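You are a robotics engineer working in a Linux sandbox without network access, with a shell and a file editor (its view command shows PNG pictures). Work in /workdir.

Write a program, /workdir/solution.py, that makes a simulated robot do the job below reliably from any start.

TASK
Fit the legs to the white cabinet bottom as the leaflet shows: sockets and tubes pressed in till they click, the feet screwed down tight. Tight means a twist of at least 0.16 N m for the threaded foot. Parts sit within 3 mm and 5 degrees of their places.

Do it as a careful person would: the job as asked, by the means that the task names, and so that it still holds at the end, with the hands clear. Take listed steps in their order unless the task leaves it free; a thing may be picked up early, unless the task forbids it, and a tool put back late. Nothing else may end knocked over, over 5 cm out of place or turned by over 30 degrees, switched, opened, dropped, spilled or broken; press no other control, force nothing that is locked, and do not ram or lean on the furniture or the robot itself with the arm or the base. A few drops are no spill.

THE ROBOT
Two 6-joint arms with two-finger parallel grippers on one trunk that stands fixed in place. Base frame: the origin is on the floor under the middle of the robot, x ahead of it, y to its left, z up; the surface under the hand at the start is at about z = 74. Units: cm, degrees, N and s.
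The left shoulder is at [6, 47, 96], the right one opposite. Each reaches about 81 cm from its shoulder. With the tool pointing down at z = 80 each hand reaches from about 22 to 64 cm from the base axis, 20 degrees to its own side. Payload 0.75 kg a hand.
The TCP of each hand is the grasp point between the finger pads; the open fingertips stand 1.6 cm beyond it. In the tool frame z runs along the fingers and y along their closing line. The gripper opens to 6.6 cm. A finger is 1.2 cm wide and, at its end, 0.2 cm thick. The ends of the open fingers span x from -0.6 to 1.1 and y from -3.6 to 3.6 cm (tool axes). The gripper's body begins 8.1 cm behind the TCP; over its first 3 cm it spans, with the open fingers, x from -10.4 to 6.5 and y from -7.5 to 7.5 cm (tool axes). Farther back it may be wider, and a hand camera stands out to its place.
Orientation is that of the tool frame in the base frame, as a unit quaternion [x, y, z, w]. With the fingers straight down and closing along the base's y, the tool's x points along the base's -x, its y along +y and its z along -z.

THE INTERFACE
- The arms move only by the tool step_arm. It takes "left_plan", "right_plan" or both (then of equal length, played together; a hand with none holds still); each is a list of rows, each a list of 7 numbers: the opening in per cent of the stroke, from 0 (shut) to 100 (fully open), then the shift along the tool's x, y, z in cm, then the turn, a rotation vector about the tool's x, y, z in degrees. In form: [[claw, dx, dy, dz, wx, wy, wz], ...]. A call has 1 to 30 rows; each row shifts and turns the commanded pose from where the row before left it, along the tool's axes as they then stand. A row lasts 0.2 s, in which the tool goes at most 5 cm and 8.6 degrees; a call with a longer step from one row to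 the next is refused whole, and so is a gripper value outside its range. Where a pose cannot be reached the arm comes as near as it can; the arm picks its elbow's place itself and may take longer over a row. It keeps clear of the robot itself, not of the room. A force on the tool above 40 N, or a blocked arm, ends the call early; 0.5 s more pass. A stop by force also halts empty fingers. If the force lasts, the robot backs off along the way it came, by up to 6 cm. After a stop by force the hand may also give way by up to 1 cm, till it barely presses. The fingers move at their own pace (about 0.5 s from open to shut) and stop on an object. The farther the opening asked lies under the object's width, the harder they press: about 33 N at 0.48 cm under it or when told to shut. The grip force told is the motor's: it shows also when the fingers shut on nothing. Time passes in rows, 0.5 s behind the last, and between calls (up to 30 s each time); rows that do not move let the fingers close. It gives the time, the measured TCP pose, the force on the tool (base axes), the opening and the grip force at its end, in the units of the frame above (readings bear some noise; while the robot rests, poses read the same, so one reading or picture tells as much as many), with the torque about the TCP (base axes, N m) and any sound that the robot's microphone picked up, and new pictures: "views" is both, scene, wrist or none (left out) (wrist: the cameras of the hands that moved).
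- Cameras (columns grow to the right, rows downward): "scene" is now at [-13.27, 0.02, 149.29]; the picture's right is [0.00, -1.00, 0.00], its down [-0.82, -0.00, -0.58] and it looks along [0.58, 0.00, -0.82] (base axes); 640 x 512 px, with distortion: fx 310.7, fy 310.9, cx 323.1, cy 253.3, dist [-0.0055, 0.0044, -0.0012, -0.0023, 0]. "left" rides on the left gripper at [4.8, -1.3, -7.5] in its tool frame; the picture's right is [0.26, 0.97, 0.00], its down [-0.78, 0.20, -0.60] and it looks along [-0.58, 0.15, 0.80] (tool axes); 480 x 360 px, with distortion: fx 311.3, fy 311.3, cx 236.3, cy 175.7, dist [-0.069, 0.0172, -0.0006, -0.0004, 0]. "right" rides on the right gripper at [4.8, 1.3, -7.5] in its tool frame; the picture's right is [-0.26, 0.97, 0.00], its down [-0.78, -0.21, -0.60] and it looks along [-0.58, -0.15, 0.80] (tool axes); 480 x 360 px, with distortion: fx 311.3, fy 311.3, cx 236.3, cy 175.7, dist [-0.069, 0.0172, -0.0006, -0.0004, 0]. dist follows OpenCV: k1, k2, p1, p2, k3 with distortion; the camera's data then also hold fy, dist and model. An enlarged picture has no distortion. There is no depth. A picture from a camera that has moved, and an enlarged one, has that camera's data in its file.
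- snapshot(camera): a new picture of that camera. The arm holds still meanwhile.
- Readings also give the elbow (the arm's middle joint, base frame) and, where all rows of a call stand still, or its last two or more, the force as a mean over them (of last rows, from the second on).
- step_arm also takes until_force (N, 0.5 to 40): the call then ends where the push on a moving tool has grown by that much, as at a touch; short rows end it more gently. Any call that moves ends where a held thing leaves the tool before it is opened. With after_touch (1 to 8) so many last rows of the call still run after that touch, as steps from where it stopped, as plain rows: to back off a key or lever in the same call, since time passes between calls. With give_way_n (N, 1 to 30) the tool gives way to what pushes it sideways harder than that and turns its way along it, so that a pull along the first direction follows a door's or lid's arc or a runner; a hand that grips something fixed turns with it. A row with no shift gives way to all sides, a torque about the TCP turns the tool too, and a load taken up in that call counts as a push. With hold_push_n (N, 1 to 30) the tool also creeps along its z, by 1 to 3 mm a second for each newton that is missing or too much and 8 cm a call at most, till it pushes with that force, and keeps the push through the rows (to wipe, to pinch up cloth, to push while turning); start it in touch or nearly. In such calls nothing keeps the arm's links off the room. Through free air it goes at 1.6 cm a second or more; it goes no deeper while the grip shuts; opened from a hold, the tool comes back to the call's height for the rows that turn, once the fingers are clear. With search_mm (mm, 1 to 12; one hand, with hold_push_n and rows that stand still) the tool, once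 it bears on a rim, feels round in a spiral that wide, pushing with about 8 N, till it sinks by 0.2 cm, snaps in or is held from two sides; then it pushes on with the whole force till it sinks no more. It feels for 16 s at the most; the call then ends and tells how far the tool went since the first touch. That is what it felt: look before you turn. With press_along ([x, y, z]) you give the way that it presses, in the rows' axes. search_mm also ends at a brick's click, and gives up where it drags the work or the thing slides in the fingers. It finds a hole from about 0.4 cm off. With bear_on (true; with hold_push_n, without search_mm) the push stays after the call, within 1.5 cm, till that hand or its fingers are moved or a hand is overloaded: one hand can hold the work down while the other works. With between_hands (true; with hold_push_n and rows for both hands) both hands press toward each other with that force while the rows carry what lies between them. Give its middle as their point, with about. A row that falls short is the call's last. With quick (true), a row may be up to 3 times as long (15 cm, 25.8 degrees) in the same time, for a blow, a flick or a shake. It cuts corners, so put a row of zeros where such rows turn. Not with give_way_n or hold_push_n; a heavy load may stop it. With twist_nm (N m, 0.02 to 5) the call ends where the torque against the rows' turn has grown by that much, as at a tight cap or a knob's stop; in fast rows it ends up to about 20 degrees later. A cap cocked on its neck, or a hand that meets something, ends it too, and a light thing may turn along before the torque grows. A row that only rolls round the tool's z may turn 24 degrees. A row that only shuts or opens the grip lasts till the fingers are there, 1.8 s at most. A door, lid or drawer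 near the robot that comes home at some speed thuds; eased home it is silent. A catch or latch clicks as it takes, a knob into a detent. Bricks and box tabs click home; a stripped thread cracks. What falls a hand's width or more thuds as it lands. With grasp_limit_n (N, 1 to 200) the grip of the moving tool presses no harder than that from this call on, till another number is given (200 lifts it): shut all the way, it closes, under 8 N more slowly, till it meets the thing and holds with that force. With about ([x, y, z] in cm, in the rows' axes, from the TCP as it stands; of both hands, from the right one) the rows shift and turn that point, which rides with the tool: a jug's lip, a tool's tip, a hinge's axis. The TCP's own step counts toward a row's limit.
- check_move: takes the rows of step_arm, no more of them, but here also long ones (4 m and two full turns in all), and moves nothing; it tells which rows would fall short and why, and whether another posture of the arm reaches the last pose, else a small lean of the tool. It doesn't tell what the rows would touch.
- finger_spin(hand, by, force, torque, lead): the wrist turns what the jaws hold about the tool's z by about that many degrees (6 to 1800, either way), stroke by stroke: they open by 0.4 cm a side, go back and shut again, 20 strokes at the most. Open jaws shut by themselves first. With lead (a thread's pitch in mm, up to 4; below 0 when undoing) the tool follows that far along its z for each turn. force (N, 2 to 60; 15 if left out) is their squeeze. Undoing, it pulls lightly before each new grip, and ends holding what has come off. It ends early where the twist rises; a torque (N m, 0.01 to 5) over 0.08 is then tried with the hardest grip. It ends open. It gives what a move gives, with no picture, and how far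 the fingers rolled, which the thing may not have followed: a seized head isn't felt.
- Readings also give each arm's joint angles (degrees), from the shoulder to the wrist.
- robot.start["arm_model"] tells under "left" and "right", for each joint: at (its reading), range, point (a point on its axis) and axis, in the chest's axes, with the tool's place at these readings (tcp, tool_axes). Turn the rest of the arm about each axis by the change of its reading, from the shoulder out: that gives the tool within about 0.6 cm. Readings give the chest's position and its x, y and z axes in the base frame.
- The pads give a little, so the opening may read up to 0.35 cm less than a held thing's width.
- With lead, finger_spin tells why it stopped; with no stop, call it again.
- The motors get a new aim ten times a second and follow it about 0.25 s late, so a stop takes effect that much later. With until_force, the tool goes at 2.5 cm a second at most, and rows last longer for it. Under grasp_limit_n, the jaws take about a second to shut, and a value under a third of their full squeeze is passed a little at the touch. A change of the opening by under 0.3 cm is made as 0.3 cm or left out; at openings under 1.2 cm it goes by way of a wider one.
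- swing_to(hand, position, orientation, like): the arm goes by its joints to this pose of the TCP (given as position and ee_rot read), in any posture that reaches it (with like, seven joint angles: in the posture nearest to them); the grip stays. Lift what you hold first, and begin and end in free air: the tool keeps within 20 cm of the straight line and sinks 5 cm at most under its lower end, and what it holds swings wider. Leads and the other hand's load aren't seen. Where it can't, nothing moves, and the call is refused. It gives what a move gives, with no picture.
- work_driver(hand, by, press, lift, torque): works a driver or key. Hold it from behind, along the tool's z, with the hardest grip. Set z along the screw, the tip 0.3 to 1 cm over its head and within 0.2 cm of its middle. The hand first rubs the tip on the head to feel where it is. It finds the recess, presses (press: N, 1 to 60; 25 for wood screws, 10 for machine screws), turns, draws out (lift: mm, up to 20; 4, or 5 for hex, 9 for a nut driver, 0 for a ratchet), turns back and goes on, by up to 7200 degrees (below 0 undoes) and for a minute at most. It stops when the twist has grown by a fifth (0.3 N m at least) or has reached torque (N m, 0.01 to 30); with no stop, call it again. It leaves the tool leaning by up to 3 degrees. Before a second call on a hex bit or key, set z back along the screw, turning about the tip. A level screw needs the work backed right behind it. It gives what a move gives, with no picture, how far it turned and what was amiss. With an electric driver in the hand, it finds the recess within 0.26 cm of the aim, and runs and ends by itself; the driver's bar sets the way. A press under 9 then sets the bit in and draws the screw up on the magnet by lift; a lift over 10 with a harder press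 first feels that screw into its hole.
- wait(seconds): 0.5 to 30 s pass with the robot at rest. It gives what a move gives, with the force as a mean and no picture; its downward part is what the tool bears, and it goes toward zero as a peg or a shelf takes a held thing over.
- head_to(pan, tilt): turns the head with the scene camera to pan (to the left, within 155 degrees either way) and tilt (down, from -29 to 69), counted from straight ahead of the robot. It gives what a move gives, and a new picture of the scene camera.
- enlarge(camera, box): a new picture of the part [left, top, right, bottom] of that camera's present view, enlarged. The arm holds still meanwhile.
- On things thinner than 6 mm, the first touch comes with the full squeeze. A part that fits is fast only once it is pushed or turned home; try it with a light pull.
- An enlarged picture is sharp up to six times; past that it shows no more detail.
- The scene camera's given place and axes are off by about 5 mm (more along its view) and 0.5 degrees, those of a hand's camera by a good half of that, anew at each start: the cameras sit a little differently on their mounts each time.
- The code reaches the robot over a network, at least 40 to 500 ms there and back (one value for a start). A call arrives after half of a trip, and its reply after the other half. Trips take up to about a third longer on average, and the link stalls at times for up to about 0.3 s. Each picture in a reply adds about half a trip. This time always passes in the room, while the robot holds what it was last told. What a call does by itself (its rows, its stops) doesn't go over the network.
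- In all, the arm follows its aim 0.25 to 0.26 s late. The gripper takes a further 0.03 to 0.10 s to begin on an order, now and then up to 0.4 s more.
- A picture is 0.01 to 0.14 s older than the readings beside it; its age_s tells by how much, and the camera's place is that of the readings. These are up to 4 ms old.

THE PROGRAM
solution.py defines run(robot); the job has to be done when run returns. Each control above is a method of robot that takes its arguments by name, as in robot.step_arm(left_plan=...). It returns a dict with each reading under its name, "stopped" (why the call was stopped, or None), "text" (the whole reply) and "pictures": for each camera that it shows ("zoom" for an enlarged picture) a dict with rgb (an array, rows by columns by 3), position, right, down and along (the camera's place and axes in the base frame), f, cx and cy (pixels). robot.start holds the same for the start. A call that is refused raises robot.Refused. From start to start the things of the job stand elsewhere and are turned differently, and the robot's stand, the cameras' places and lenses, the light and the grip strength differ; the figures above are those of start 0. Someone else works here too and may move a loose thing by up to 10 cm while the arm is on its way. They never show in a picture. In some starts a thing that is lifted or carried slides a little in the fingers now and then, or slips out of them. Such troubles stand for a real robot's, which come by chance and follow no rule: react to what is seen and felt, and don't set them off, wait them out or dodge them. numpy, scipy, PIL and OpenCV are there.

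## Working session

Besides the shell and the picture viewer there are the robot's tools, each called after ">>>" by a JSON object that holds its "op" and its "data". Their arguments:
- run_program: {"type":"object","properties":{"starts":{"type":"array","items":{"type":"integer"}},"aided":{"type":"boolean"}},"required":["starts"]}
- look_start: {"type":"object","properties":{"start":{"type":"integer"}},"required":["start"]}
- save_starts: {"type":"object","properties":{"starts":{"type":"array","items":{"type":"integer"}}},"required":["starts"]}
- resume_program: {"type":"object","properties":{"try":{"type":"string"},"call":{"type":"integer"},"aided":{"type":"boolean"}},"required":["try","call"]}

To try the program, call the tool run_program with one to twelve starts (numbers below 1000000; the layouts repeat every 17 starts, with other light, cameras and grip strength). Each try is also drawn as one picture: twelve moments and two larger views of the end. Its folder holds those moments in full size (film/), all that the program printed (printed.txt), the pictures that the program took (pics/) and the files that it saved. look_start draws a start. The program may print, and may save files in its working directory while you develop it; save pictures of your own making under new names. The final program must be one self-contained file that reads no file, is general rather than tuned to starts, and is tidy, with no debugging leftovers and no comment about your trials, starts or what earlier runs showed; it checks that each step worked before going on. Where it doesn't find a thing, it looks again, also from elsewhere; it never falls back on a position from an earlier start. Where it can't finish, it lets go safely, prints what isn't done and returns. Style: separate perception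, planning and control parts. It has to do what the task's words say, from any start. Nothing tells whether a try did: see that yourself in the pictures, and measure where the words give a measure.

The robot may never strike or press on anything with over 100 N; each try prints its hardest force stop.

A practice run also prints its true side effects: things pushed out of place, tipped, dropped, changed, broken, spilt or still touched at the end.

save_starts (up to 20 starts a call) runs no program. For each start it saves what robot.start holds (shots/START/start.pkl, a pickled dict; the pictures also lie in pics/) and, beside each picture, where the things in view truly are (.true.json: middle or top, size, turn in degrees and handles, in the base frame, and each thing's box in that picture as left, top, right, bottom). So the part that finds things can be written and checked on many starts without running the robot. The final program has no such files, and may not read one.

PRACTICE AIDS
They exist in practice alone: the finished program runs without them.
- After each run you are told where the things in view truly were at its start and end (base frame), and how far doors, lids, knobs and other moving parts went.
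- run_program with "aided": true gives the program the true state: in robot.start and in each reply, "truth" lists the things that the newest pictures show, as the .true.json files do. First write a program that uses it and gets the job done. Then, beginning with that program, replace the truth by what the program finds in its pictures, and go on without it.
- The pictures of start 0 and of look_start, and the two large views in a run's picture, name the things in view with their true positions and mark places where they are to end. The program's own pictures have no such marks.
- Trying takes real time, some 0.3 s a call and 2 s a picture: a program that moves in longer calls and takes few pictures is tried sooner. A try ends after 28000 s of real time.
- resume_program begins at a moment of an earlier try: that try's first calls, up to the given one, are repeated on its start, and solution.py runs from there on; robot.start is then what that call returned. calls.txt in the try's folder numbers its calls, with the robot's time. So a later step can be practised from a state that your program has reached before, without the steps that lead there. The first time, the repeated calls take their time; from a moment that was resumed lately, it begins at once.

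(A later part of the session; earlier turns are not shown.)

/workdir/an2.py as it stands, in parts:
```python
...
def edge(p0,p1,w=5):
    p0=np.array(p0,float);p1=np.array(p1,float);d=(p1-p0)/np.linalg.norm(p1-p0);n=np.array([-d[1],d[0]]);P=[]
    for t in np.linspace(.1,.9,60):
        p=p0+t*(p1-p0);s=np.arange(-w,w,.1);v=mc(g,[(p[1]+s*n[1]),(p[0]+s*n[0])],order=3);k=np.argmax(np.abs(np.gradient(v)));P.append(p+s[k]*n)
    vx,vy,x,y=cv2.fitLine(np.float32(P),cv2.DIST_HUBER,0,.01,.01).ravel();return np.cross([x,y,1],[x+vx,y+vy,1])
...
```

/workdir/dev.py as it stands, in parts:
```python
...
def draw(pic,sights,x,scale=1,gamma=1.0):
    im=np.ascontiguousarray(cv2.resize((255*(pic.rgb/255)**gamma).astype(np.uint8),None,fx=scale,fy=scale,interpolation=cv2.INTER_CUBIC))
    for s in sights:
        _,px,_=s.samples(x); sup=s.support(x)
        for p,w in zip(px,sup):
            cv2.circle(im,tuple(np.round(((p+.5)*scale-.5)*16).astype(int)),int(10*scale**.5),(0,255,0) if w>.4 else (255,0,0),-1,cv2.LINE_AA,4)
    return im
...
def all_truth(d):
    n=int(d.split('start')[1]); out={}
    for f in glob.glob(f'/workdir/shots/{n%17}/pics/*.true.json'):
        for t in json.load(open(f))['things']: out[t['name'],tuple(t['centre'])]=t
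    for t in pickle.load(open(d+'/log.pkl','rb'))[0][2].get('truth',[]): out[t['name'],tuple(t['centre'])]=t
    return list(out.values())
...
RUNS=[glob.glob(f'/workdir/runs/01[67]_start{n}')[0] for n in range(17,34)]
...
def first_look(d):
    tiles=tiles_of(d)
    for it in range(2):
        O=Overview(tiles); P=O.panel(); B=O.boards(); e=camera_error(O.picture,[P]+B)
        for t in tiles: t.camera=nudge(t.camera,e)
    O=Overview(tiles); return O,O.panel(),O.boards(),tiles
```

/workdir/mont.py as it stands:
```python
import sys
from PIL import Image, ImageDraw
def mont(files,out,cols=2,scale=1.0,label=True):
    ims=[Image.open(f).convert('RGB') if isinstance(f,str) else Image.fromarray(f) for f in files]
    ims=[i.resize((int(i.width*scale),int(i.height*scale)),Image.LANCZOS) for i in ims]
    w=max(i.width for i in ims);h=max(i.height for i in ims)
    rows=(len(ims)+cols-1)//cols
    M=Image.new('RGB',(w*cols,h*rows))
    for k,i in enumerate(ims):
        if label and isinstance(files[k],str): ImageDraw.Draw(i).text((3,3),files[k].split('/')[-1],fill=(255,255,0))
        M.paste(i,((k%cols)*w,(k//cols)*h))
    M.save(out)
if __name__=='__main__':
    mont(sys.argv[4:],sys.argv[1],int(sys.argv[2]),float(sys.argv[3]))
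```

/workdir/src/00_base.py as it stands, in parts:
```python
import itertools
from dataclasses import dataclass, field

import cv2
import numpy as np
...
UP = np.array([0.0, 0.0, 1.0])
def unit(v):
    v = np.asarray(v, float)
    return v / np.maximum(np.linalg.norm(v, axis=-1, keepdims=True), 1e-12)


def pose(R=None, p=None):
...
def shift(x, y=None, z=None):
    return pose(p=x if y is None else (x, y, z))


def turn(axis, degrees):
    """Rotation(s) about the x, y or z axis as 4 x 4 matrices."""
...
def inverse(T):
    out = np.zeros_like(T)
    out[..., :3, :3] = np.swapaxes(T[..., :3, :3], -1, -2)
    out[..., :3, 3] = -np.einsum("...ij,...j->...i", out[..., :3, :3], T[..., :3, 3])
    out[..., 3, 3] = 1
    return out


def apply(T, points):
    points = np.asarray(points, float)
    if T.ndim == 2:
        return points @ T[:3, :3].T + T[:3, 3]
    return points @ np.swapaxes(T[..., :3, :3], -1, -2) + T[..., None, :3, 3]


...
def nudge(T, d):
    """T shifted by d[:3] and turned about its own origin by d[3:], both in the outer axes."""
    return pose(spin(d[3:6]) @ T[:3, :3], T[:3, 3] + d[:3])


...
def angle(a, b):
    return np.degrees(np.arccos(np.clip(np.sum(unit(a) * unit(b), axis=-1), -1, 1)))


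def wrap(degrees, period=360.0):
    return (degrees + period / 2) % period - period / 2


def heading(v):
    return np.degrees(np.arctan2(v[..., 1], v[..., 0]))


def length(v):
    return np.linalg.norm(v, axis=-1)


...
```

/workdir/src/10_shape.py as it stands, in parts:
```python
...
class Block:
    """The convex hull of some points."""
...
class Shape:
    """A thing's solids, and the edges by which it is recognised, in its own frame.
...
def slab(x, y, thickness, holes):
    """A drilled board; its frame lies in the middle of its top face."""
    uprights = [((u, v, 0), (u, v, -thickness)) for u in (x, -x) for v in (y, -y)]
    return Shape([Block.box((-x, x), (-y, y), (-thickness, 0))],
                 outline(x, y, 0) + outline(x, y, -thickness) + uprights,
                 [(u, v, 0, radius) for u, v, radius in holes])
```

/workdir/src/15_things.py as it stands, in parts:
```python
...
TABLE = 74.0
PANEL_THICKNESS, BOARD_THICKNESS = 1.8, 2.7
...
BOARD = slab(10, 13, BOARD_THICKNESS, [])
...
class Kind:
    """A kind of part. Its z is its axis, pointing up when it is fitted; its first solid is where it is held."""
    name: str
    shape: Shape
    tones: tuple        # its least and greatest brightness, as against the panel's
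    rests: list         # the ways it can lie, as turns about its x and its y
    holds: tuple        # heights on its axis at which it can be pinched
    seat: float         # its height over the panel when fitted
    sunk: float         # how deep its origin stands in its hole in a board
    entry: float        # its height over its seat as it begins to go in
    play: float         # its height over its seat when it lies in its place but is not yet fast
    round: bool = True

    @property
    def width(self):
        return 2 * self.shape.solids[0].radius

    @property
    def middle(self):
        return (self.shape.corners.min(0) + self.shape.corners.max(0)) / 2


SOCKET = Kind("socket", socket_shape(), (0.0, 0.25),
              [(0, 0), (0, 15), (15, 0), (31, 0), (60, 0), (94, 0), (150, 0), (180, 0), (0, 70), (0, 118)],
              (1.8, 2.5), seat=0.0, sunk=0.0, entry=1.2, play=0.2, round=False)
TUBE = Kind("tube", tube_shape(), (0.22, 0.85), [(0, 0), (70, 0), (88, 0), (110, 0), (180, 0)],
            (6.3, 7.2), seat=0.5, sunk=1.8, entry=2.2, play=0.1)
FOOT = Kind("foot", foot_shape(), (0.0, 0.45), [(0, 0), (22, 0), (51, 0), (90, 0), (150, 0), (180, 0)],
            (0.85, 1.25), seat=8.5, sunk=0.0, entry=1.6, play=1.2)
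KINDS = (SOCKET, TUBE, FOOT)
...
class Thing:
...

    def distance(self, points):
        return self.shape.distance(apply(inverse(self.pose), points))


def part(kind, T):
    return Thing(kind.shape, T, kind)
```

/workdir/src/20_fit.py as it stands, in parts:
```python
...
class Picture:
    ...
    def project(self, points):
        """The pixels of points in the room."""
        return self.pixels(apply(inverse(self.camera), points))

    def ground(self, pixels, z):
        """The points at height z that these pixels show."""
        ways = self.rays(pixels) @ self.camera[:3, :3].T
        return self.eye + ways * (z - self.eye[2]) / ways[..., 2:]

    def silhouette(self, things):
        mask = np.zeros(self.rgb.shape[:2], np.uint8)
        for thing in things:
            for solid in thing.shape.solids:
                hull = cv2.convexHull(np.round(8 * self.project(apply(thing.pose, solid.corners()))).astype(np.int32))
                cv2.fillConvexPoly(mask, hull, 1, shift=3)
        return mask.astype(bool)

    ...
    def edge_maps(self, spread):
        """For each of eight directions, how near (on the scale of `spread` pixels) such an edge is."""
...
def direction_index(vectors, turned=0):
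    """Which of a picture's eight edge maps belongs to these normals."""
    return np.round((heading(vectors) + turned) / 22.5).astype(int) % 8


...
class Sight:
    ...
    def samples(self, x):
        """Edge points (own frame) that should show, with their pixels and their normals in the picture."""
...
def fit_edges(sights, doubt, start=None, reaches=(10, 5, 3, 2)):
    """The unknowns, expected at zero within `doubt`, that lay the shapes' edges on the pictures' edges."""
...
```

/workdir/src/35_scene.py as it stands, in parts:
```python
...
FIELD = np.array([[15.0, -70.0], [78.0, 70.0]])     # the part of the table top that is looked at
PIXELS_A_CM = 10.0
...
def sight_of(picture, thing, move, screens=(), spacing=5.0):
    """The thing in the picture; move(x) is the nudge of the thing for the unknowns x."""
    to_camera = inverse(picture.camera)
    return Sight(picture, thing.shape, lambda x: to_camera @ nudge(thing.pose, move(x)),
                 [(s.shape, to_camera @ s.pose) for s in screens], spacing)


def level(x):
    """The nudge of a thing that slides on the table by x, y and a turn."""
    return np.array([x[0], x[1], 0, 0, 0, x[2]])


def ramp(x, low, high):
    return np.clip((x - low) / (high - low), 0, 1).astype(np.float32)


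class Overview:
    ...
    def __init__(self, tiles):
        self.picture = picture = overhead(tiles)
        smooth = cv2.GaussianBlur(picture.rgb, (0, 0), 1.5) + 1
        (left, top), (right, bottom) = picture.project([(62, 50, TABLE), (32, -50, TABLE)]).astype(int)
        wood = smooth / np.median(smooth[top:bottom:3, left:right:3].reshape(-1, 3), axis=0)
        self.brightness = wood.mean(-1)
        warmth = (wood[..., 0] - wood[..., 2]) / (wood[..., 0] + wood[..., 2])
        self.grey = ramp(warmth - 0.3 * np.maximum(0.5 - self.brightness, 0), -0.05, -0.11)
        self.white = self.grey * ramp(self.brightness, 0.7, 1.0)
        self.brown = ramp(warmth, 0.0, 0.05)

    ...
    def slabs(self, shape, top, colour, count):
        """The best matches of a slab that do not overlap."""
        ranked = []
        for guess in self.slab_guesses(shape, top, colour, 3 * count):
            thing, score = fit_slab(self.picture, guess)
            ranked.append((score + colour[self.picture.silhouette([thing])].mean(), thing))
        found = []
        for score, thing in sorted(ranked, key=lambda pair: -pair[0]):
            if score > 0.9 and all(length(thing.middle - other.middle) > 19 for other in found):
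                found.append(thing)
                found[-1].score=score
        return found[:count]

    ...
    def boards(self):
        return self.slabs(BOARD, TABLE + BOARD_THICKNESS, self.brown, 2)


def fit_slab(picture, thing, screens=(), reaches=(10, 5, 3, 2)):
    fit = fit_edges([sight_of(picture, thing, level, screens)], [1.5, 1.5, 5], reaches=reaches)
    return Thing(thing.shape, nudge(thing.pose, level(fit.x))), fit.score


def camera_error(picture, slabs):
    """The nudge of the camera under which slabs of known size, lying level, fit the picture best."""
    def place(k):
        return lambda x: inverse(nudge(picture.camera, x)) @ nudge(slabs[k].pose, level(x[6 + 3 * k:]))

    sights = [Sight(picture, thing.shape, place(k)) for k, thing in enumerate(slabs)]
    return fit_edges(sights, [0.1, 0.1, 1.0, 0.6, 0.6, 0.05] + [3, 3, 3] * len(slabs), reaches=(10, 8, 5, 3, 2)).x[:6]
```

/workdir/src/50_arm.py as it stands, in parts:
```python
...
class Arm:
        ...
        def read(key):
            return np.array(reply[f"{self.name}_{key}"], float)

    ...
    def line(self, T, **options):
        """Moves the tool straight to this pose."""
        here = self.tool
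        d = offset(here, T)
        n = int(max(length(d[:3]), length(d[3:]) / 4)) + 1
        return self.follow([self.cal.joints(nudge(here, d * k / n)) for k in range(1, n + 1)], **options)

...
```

View /workdir/v/a.png

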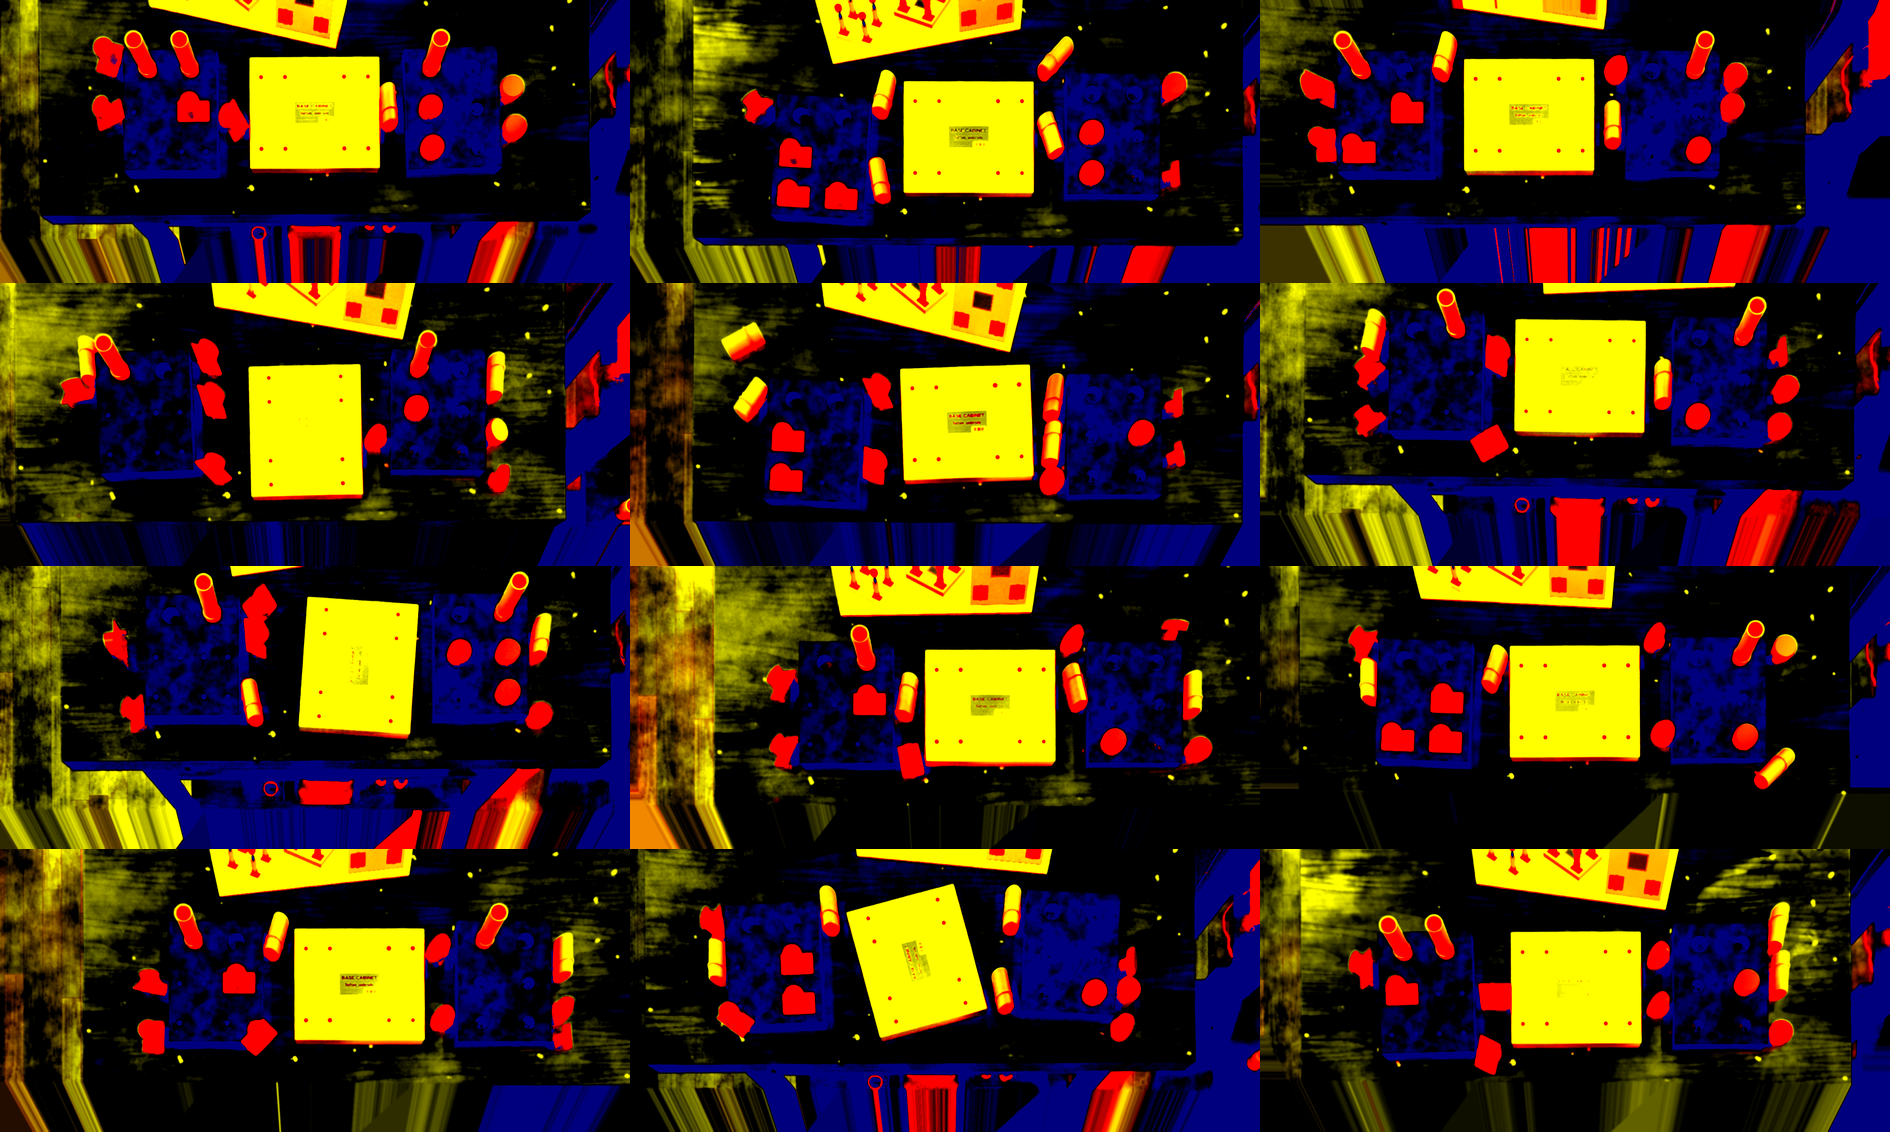

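```bash
cd /workdir && python3 - <<'EOF'
s=open('src/35_scene.py').read()
s=s.replace("-0.05, -0.11)","-0.07, -0.125)").replace("ramp(warmth, 0.0, 0.05)","ramp(warmth, -0.02, 0.035)").replace("                found[-1].score=score\n","").replace("score > 0.9 and","score > 0.85 and")
s=s.replace('''        return self.slabs(BOARD, TABLE + BOARD_THICKNESS, self.brown, 2)
''','''        return self.slabs(BOARD, TABLE + BOARD_THICKNESS, self.brown, 2)

    def table_edge(self, slabs):
        """The table's front edge as x = a + b y: the first long line on the robot's side of the panel."""
        view = self.picture
        free = cv2.dilate(view.silhouette(slabs).astype(np.uint8), np.ones((15, 15))) == 0
        xs = np.arange(slabs[0].corners[:, 0].min() - 1, FIELD[0, 0] + 1, -0.1)
        ys, slopes = slabs[0].middle[1] + np.arange(-40, 40, 0.5), np.arange(-0.15, 0.15, 0.005)
        x = xs[:, None, None] + slopes[:, None] * ys
        at = np.round(view.project(np.stack(np.broadcast_arrays(x, ys, TABLE), -1))).astype(int).clip(0, view.size - 1)
        seen = free[at[..., 1], at[..., 0]]
        match = (view.edge_maps(3)[4][at[..., 1], at[..., 0]] * seen).sum(-1) / (seen.sum(-1) + 10)
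        first = np.argmax(match.max(1) > 0.55 * match.max())
        row, column = np.unravel_index(np.argmax(match[first:first + 8]), (8, len(slopes)))
        return xs[first + row], slopes[column]

    def leaflet(self, panel):
        """A block that holds the standing leaflet: the wide pale patch that runs out at the top of the picture."""
        view, size = self.picture, int(6 * PIXELS_A_CM)
        pale = ((self.grey > 0.5) & ~view.silhouette([panel])).astype(np.uint8)
        pale = cv2.morphologyEx(np.pad(pale, ((size, 0), (0, 0)), mode="edge"), cv2.MORPH_CLOSE, np.ones((5, 5)))
        pale = cv2.morphologyEx(pale, cv2.MORPH_OPEN, np.ones((size, size)))[size:]
        patches = [c[:, 0] for c in cv2.findContours(pale, cv2.RETR_EXTERNAL, cv2.CHAIN_APPROX_SIMPLE)[0]]
        patches = [c for c in patches if c[:, 1].min() == 0 and abs(view.ground(c, TABLE)[:, 1].mean()) < 45]
        if not patches:
            return []
        box = cv2.boxPoints(cv2.minAreaRect(max(patches, key=cv2.contourArea)))
        front = view.ground(box[np.argsort(box[:, 1])[2:]], TABLE)
        back = unit(np.cross(front[1] - front[0], UP))
        back *= np.sign(back[0])
        corners = [front + lean * back + rise * UP for lean, rise in ((0, 0), (22, 0), (7, 27), (14, 27))]
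        return [Thing(Shape([Block(np.vstack(corners))]), np.eye(4))]
''')
open('src/35_scene.py','w').write(s)
s=open('src/15_things.py').read()
s=s.replace("(0.0, 0.25),","(0.0, 0.5),").replace("(0.22, 0.85)","(0.2, 2.0)").replace("(0.0, 0.45)","(0.0, 1.0)").replace("as against the panel's","as against the table's")
s=s.replace('''    @property
    def middle(self):
        return (self.shape.corners.min(0) + self.shape.corners.max(0)) / 2
''','''    @cached_property
    def middle(self):
        return (self.shape.corners.min(0) + self.shape.corners.max(0)) / 2

    @cached_property
    def inner(self):
        """Points spread through the part."""
        corners = self.shape.corners
        points = np.random.default_rng(0).uniform(corners.min(0), corners.max(0), (600, 3))
        return points[self.shape.distance(points) < 0][:70]

    @cached_property
    def attitudes(self):
        """Its ways of lying, at every heading."""
        found = []
        for about_x, about_y in self.rests:
            span = 360 if about_x % 180 or about_y else 15 if self.round else 180
            found += [turn("z", yaw) @ turn("x", about_x) @ turn("y", about_y) for yaw in range(0, span, 15)]
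        return found

    def at(self, middle, attitude):
        return Thing(self.shape, shift(middle) @ pose(attitude[:3, :3]) @ shift(-self.middle), self)
''')
s=s.replace('''    def distance(self, points):
        return self.shape''','''    @property
    def tilt(self):
        return angle(self.pose[:3, 2], UP)

    def moved(self, d):
        """The thing nudged about its middle."""
        about = shift(self.middle)
        return Thing(self.shape, nudge(about, d) @ inverse(about) @ self.pose, self.kind)

    def covers(self, point, margin=0.0):
        """Whether the point lies over this slab."""
        return np.all(np.abs(apply(inverse(self.pose), point)[..., :2]) < self.shape.corners.max(0)[:2] + margin, -1)

    def distance(self, points):
        return self.shape''')
open('src/15_things.py','w').write(s)
s=open('src/00_base.py').read()
s=s.replace("from dataclasses import dataclass, field\n","from dataclasses import dataclass, field\nfrom functools import cached_property\n")
open('src/00_base.py','w').write(s)
s=open('src/35_scene.py').read()
s=s.replace("lambda x: to_camera @ nudge(thing.pose, move(x)),","lambda x: to_camera @ thing.moved(move(x)).pose,").replace("return Thing(thing.shape, nudge(thing.pose, level(fit.x))), fit.score","return thing.moved(level(fit.x)), fit.score")
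open('src/35_scene.py','w').write(s)
EOF
cat > src/36_parts.py <<'EOF'
def ray_doubt(ray, across, along, turning):
    """The covariance of a nudge that is less sure along the line of sight."""
    ray = unit(ray)
    doubt = np.eye(6) * turning ** 2
    doubt[:3, :3] = across ** 2 * np.eye(3) + (along ** 2 - across ** 2) * np.outer(ray, ray)
    return doubt


def lowered(thing, eye, drop):
    """The thing moved along the line of sight till it stands that much lower."""
    ray = thing.middle - eye
    return thing.moved(np.r_[ray * -drop / ray[2], 0, 0, 0])


def restings(thing, eye, slabs):
    """Where on its line of sight a part can rest, each with the height of what bears it."""
    lowest, found = thing.corners[:, 2].min(), []
    for slab_ in slabs:
        top = slab_.middle[2]
        drops = [lowest - top]
        if slab_.shape is BOARD and thing.tilt < 10:
            drops = [thing.pose[2, 3] + thing.kind.sunk - top]
        found += [t for t in (lowered(thing, eye, drop) for drop in drops) if slab_.covers(t.middle)]
    low = lowered(thing, eye, lowest - TABLE)
    if all(s.distance(low.corners).min() > -0.7 for s in slabs):
        found.append(low)
    return found


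class PartFinder:
    """Explains the grey and black patches of an overview, one after another, as parts."""

    def __init__(self, overview, slabs, fixed, edge):
        self.view, self.slabs, self.fixed = overview.picture, slabs, list(fixed)
        view, bright = self.view, overview.brightness
        panel = view.silhouette(slabs[:1])
        rows, columns = np.indices(panel.shape)
        floor = view.ground(np.stack([columns, rows], -1), TABLE)
        self.grey = overview.grey * (floor[..., 0] > edge[0] + edge[1] * floor[..., 1] - 1)
        self.grey *= np.where(panel, ramp(bright / np.percentile(bright[panel], 70), 0.85, 0.7), 1)
        self.likeness = {k: self.grey * ramp(bright, k.tones[0] - 0.1, k.tones[0] + 0.05)
                         * ramp(bright, k.tones[1] + 0.1, k.tones[1] - 0.1) for k in KINDS}
        self.taken = view.silhouette(self.fixed)
        self.parts = []

    def rate(self, thing):
        """The part fitted to the edges, and the evidence for it there."""
        screens = [s for s in self.slabs + self.fixed + self.parts if length(s.middle - thing.middle) < 24]
        fit = fit_edges([sight_of(self.view, thing, lambda x: x, screens, 3.0)],
                        ray_doubt(thing.middle - self.view.eye, 0.5, 0.05, 8.0), reaches=(6, 4, 3, 2))
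        thing = thing.moved(fit.x)
        inside = self.view.silhouette([thing]) & ~self.taken
        area = (2.2 * self.likeness[thing.kind][inside] - 1.2).sum() / PIXELS_A_CM ** 2
        return fit.score + min(area, 40) / 60, thing

    def guesses(self, seed, count=8):
        """The kinds, attitudes and places near this pixel that match best."""
        view, steps = self.view, np.arange(-36, 37, 3)
        shifts = np.stack(np.meshgrid(steps, steps), -1).reshape(-1, 2)
        shifts = shifts[self.grey[tuple((seed + shifts).clip(0, view.size - 1).T[::-1])] > 0.3]
        middle, ranked = view.ground(seed, TABLE + 2.5), []
        for kind in KINDS:
            maps = np.concatenate([view.edge_maps(4), (np.where(self.taken, 0.4, self.likeness[kind]))[None]])
            if self.likeness[kind][tuple((seed + shifts).clip(0, view.size - 1).T[::-1])].mean() < 0.2:
                continue
            for attitude in kind.attitudes:
                thing = kind.at(middle, attitude)
                _, pixels, normals = sight_of(view, thing, lambda x: x, spacing=6.0).samples(np.zeros(6))
                inner = view.project(apply(thing.pose, kind.inner))
                at = (np.round(np.vstack([pixels, inner])).astype(int) + shifts[:, None]).clip(0, view.size - 1)
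                found = maps[np.r_[direction_index(normals), [8] * len(inner)], at[..., 1], at[..., 0]]
                match = found[:, :len(pixels)].sum(1) / (len(pixels) + 8) + found[:, len(pixels):].mean(1)
                ranked.append((match.max(), kind, attitude, shifts[np.argmax(match)]))
        ranked.sort(key=lambda entry: -entry[0])
        best = [e for kind in KINDS for e in [e for e in ranked if e[1] is kind][:count] if e[0] > ranked[0][0] - 0.25]
        return [kind.at(view.ground(seed + d, middle[2]), attitude) for _, kind, attitude, d in best]

    def accept(self, thing):
        self.parts.append(thing)
        self.taken |= self.view.silhouette([thing])

    def find(self, expected=()):
        """The loose parts, best first. Those that are expected are tried at their places first."""
        scores = {}
        for thing in expected:
            score, thing = self.rate(thing)
            if score > 1.0:
                self.accept(thing)
                scores[thing] = score
        tried = np.zeros(self.taken.shape, np.uint8)
        while True:
            left = (self.grey > 0.6) & (cv2.dilate(self.taken.astype(np.uint8), np.ones((5, 5))) == 0)
            left = cv2.morphologyEx(left.astype(np.uint8), cv2.MORPH_CLOSE, np.ones((3, 3)))
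            depth = cv2.distanceTransform(left, cv2.DIST_L2, 3) * (tried == 0)
            seed = np.array(np.unravel_index(np.argmax(depth), depth.shape))[::-1]
            if depth.max() < 0.85 * PIXELS_A_CM:
                return sorted(self.parts, key=lambda thing: -scores[thing]),scores
            rated = [self.rate(t) for guess in self.guesses(seed) for t in restings(guess, self.view.eye, self.slabs)]
            score, thing = max(rated, key=lambda pair: pair[0], default=(0, None))
            if score > 0.7:
                self.accept(min(restings(thing, self.view.eye, self.slabs) or [thing],
                                key=lambda t: length(t.middle - thing.middle)))
                scores[self.parts[-1]] = score
            cv2.circle(tried, seed.tolist(), int(max(depth.max(), 15)), 1, -1)
EOF
cat > t.py <<'EOF'
from dev import *
ims=[]
for d in [RUNS[int(a)] for a in sys.argv[1:]]:
    tr=all_truth(d); O,P,B,tiles=first_look(d); V=O.picture
    k=[k for k in tr if 'drilled' in k['name']][0]; fix=shift(*k['centre'][:2],75.8)@turn('z',heading(P.pose[:3,0])-wrap(heading(P.pose[:3,0])-k['yaw'],180))@inverse(P.pose)
    t0=time.time(); edge=O.table_edge([P]+B); lf=O.leaflet(P)
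    parts,sc=PartFinder(O,[P]+B,lf,edge).find()
    print(d[-2:],np.round(edge,2),len(parts),round(time.time()-t0,1))
    for t in parts:
        m=apply(fix,t.middle); k=min((k for k in tr if k['size'][0]<10),key=lambda k:length(m-k['centre']))
        e=m-k['centre']; bad=length(e)>.45 or abs(t.tilt-k['tilt'])>7 or not k['name'].endswith(t.kind.name)
        if bad or sc[t]<1: print('   ',t.kind.name,round(sc[t],2),m,e,round(t.tilt),k['tilt'],k['name'],'BAD' if bad else '')
    im=draw(V,[sight_of(V,t,lambda x:x,spacing=3) for t in parts],np.zeros(6),1,.7)
    for l in lf: cv2.polylines(im,[cv2.convexHull(V.project(l.corners).astype(np.int32))],True,(0,0,255),2)
    ys=np.array([-60,60]); cv2.line(im,*V.project(np.c_[edge[0]+edge[1]*ys,ys,[74,74]]).astype(int).tolist(),(0,0,255),1)
    ims.append(im)
mont(ims[:4],f'v/a{sys.argv[1]}.png',1,1) 
EOF
python3 t.py 0 1 2 3 4 5 6 7 8 > o1.txt & python3 t.py 9 10 11 12 13 14 15 16 >o2.txt; wait; cat o1.txt o2.txt
```

```text
17 [30.36 -0.  ] 12 12.2
    tube 1.32 [ 60.46 -25.23  78.01] [ 1.06 -0.33 -0.89] 0 0 leg tube BAD
    tube 1.09 [60.49 26.87 78.  ] [ 0.99  0.37 -0.9 ] 0 0 leg tube BAD
    tube 0.95 [61.35 36.42 78.57] [ 1.85  0.92 -0.33] 91 0 leg tube BAD
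18 [25.12  0.  ] 12 9.8
    socket 0.98 [52.37 40.79 76.01] [-0.13 -0.11  0.21] 31 31 leg socket 
    foot 0.9 [ 37.5  -48.98  75.89] [-0.2  -0.08  0.09] 52 51 threaded foot 
19 [29.87  0.  ] 14 11.7
    tube 1.35 [ 60.52 -25.89  78.01] [ 1.02 -0.39 -0.89] 0 0 leg tube BAD
    socket 1.18 [ 61.95 -65.89  76.8 ] [  3.35 -31.59   1.3 ] 145 0 threaded foot BAD
    socket 1.13 [ 69.56 -65.87  76.81] [ 10.96 -31.57   1.31] 145 0 threaded foot BAD
    tube 1.13 [60.77 46.28 78.71] [ 1.27  0.78 -0.19] 85 0 leg tube BAD
20 [25.1 -0. ] 13 14.1
    tube 1.36 [56.51 41.6  78.01] [ 0.81  0.6  -0.89] 0 0 leg tube BAD
    tube 1.28 [ 56.94 -22.85  78.01] [ 0.94 -0.25 -0.89] 0 0 leg tube BAD
    socket 1.0 [ 59.34 -68.28  76.81] [  4.44 -28.98   1.01] 144 92 leg tube BAD
    tube 0.99 [58.48 48.32 75.89] [-0.12  0.02  0.09] 93 92 leg tube 
    socket 0.96 [51.72 51.05 75.96] [-0.18 -0.05  0.16] 31 31 leg socket 
    socket 0.9 [ 64.   -67.37  77.53] [  9.1  -28.07   1.73] 70 92 leg tube BAD
21 [24.68  0.01] 12 9.4
    foot 0.96 [ 38.56 -49.7   75.88] [-0.24  0.    0.08] 52 51 threaded foot 
    foot 0.92 [ 49.37 -49.44  75.91] [-0.43 -0.04  0.11] 54 52 threaded foot 
22 [34.65  0.01] 12 9.3
    socket 1.4 [40.23 19.21 76.74] [-0.87 -0.09  0.94] 150 31 leg socket BAD
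    tube 1.02 [65.41 26.81 78.92] [0.91 0.31 0.02] 82 0 leg tube BAD
    tube 1.01 [ 65.45 -35.38  78.61] [ 1.75 -0.78 -0.29] 90 0 leg tube BAD
    socket 0.99 [45.62 45.59 75.96] [-0.08 -0.01  0.16] 32 31 leg socket 
    foot 0.89 [ 61.26 -43.05  75.89] [ 0.06 -0.05  0.09] 53 52 threaded foot 
23 [34.83 -0.  ] 12 9.4
    tube 1.08 [ 65.64 -41.07  78.75] [ 1.14 -0.57 -0.15] 85 0 leg tube BAD
    tube 1.03 [65.03 21.75 79.56] [0.53 0.25 0.66] 108 0 leg tube BAD
    foot 0.76 [58.78 42.8  76.43] [0.18 0.9  0.13] 90 95 leg socket BAD
24 [32.05  0.  ] 13 12.7
    tube 1.22 [55.43 16.76 78.01] [ 0.93  0.26 -0.89] 0 0 leg tube BAD
    foot 0.91 [ 61.88 -49.57  75.9 ] [-0.02  0.03  0.1 ] 50 51 threaded foot 
    tube 0.72 [74.12 53.74 77.32] [23.12 18.44  1.52] 117 31 leg socket BAD
25 [32.88  0.  ] 12 9.0
    tube 1.33 [ 55.46 -36.02  78.01] [ 0.96 -0.52 -0.89] 0 0 leg tube BAD
    tube 0.92 [55.34 45.13 76.26] [-3.16 -0.57  0.46] 81 31 leg socket BAD
    tube 0.87 [ 31.26 -43.23  75.89] [-0.04 -0.03  0.09] 93 92 leg tube 
    tube 0.81 [49.81 44.29 75.96] [-0.19 -0.11  0.16] 94 92 leg tube 
26 [32.88 -0.01] 12 11.2
    tube 1.31 [ 55.41 -36.99  78.01] [ 0.91 -0.49 -0.89] 0 0 leg tube BAD
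    tube 1.24 [55.43 25.82 78.01] [ 0.93  0.32 -0.89] 0 0 leg tube BAD
    foot 0.98 [ 33.91 -53.99  75.9 ] [-0.19  0.11  0.1 ] 54 51 threaded foot 
    socket 0.97 [46.02 34.99 75.91] [ 0.02 -0.01  0.11] 31 31 leg socket 
27 [30.35 -0.  ] 14 12.4
    socket 1.06 [ 62.51 -68.99  76.81] [ 12.11 -28.89   1.01] 144 51 threaded foot BAD
    foot 0.92 [58.68 50.01 76.42] [-0.52  0.61  0.62] 90 31 leg socket BAD
    foot 0.88 [ 50.41 -40.15  75.89] [ 0.01 -0.05  0.09] 51 51 threaded foot 
    socket 0.83 [ 67.92 -67.43  77.55] [ 17.52 -27.33   1.75] 70 51 threaded foot BAD
28 [32.09  0.  ] 12 13.6
    socket 1.35 [43.33 17.15 76.69] [-0.87 -0.35  0.89] 153 31 leg socket BAD
    tube 1.28 [53.77 37.32 78.01] [ 0.87  0.52 -0.89] 0 0 leg tube BAD
    tube 1.21 [54.03 28.23 78.  ] [ 0.93  0.43 -0.9 ] 0 0 leg tube BAD
    foot 0.93 [32.41 19.01 75.92] [0.81 0.01 0.12] 54 31 leg socket BAD
29 [30.42 -0.  ] 12 10.5
    tube 1.13 [60.59 16.65 78.01] [ 1.09  0.15 -0.89] 1 0 leg tube BAD
    foot 0.86 [ 66.8  -44.86  75.89] [-0.2  -0.06  0.09] 51 51 threaded foot 
30 [24.8  0. ] 15 13.8
    socket 1.39 [50.11 28.3  76.19] [ 0.71  0.3  -0.81] 6 6 leg socket BAD
    tube 1.24 [55.46 47.09 78.01] [ 0.96  0.59 -0.89] 0 0 leg tube BAD
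    tube 1.2 [ 54.1  -24.89  78.01] [ 0.8  -0.39 -0.89] 0 0 leg tube BAD
    tube 1.1 [ 53.42 -15.78  78.01] [ 0.82 -0.18 -0.89] 0 0 leg tube BAD
    tube 1.09 [ 61.36 -65.28  76.91] [ 20.86 -30.98   1.41] 109 0 threaded foot BAD
    socket 1.0 [ 67.93 -66.74  77.55] [ 27.43 -32.44   2.05] 70 0 threaded foot BAD
    tube 0.78 [ 26.08 -66.11  77.31] [-14.42 -31.81   1.81] 116 0 threaded foot BAD
31 [24.84 -0.  ] 12 9.8
    socket 1.43 [30.23 13.15 76.67] [-0.47 -0.25  0.87] 154 31 leg socket BAD
    tube 1.3 [ 55.44 -41.09  78.01] [ 0.94 -0.59 -0.89] 0 0 leg tube BAD
    foot 0.92 [ 58.12 -48.72  75.89] [ 0.02 -0.02  0.09] 51 51 threaded foot 
32 [29.85  0.01] 12 9.8
    foot 1.12 [ 35.17 -48.15  75.94] [-0.53  0.25  0.14] 38 52 threaded foot BAD
    tube 1.11 [ 60.49 -46.16  78.88] [ 0.99 -0.66 -0.02] 83 0 leg tube BAD
    socket 0.98 [43.86  5.99 76.28] [-0.04 -0.01 -0.02] 94 93 leg socket 
33 [34.77  0.01] 13 11.9
    tube 1.28 [ 57.68 -29.47  78.01] [ 0.68 -0.47 -0.89] 0 0 leg tube BAD
    tube 1.26 [55.16 39.46 78.01] [ 1.16  0.46 -0.89] 1 0 leg tube BAD
    socket 1.03 [ 59.04 -68.57  76.81] [ 10.64 -31.57   1.31] 144 0 threaded foot BAD
    foot 0.93 [ 40.36 -37.01  75.97] [-0.54  0.19  0.17] 57 52 threaded foot BAD
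    socket 0.81 [ 63.16 -67.22  77.53] [ 14.76 -30.22   2.03] 70 0 threaded foot BAD
```

```bash
cd /workdir && python3 t.py 0 5 8 11 >/dev/null; python3 - <<'EOF'
import cv2
im=cv2.imread('/workdir/v/a0.png'); import numpy as np
cv2.imwrite('/workdir/v/a.png',np.vstack([im[630*k+20:630*k+520] for k in range(4)]))
EOF
```

```text
(no output)
```

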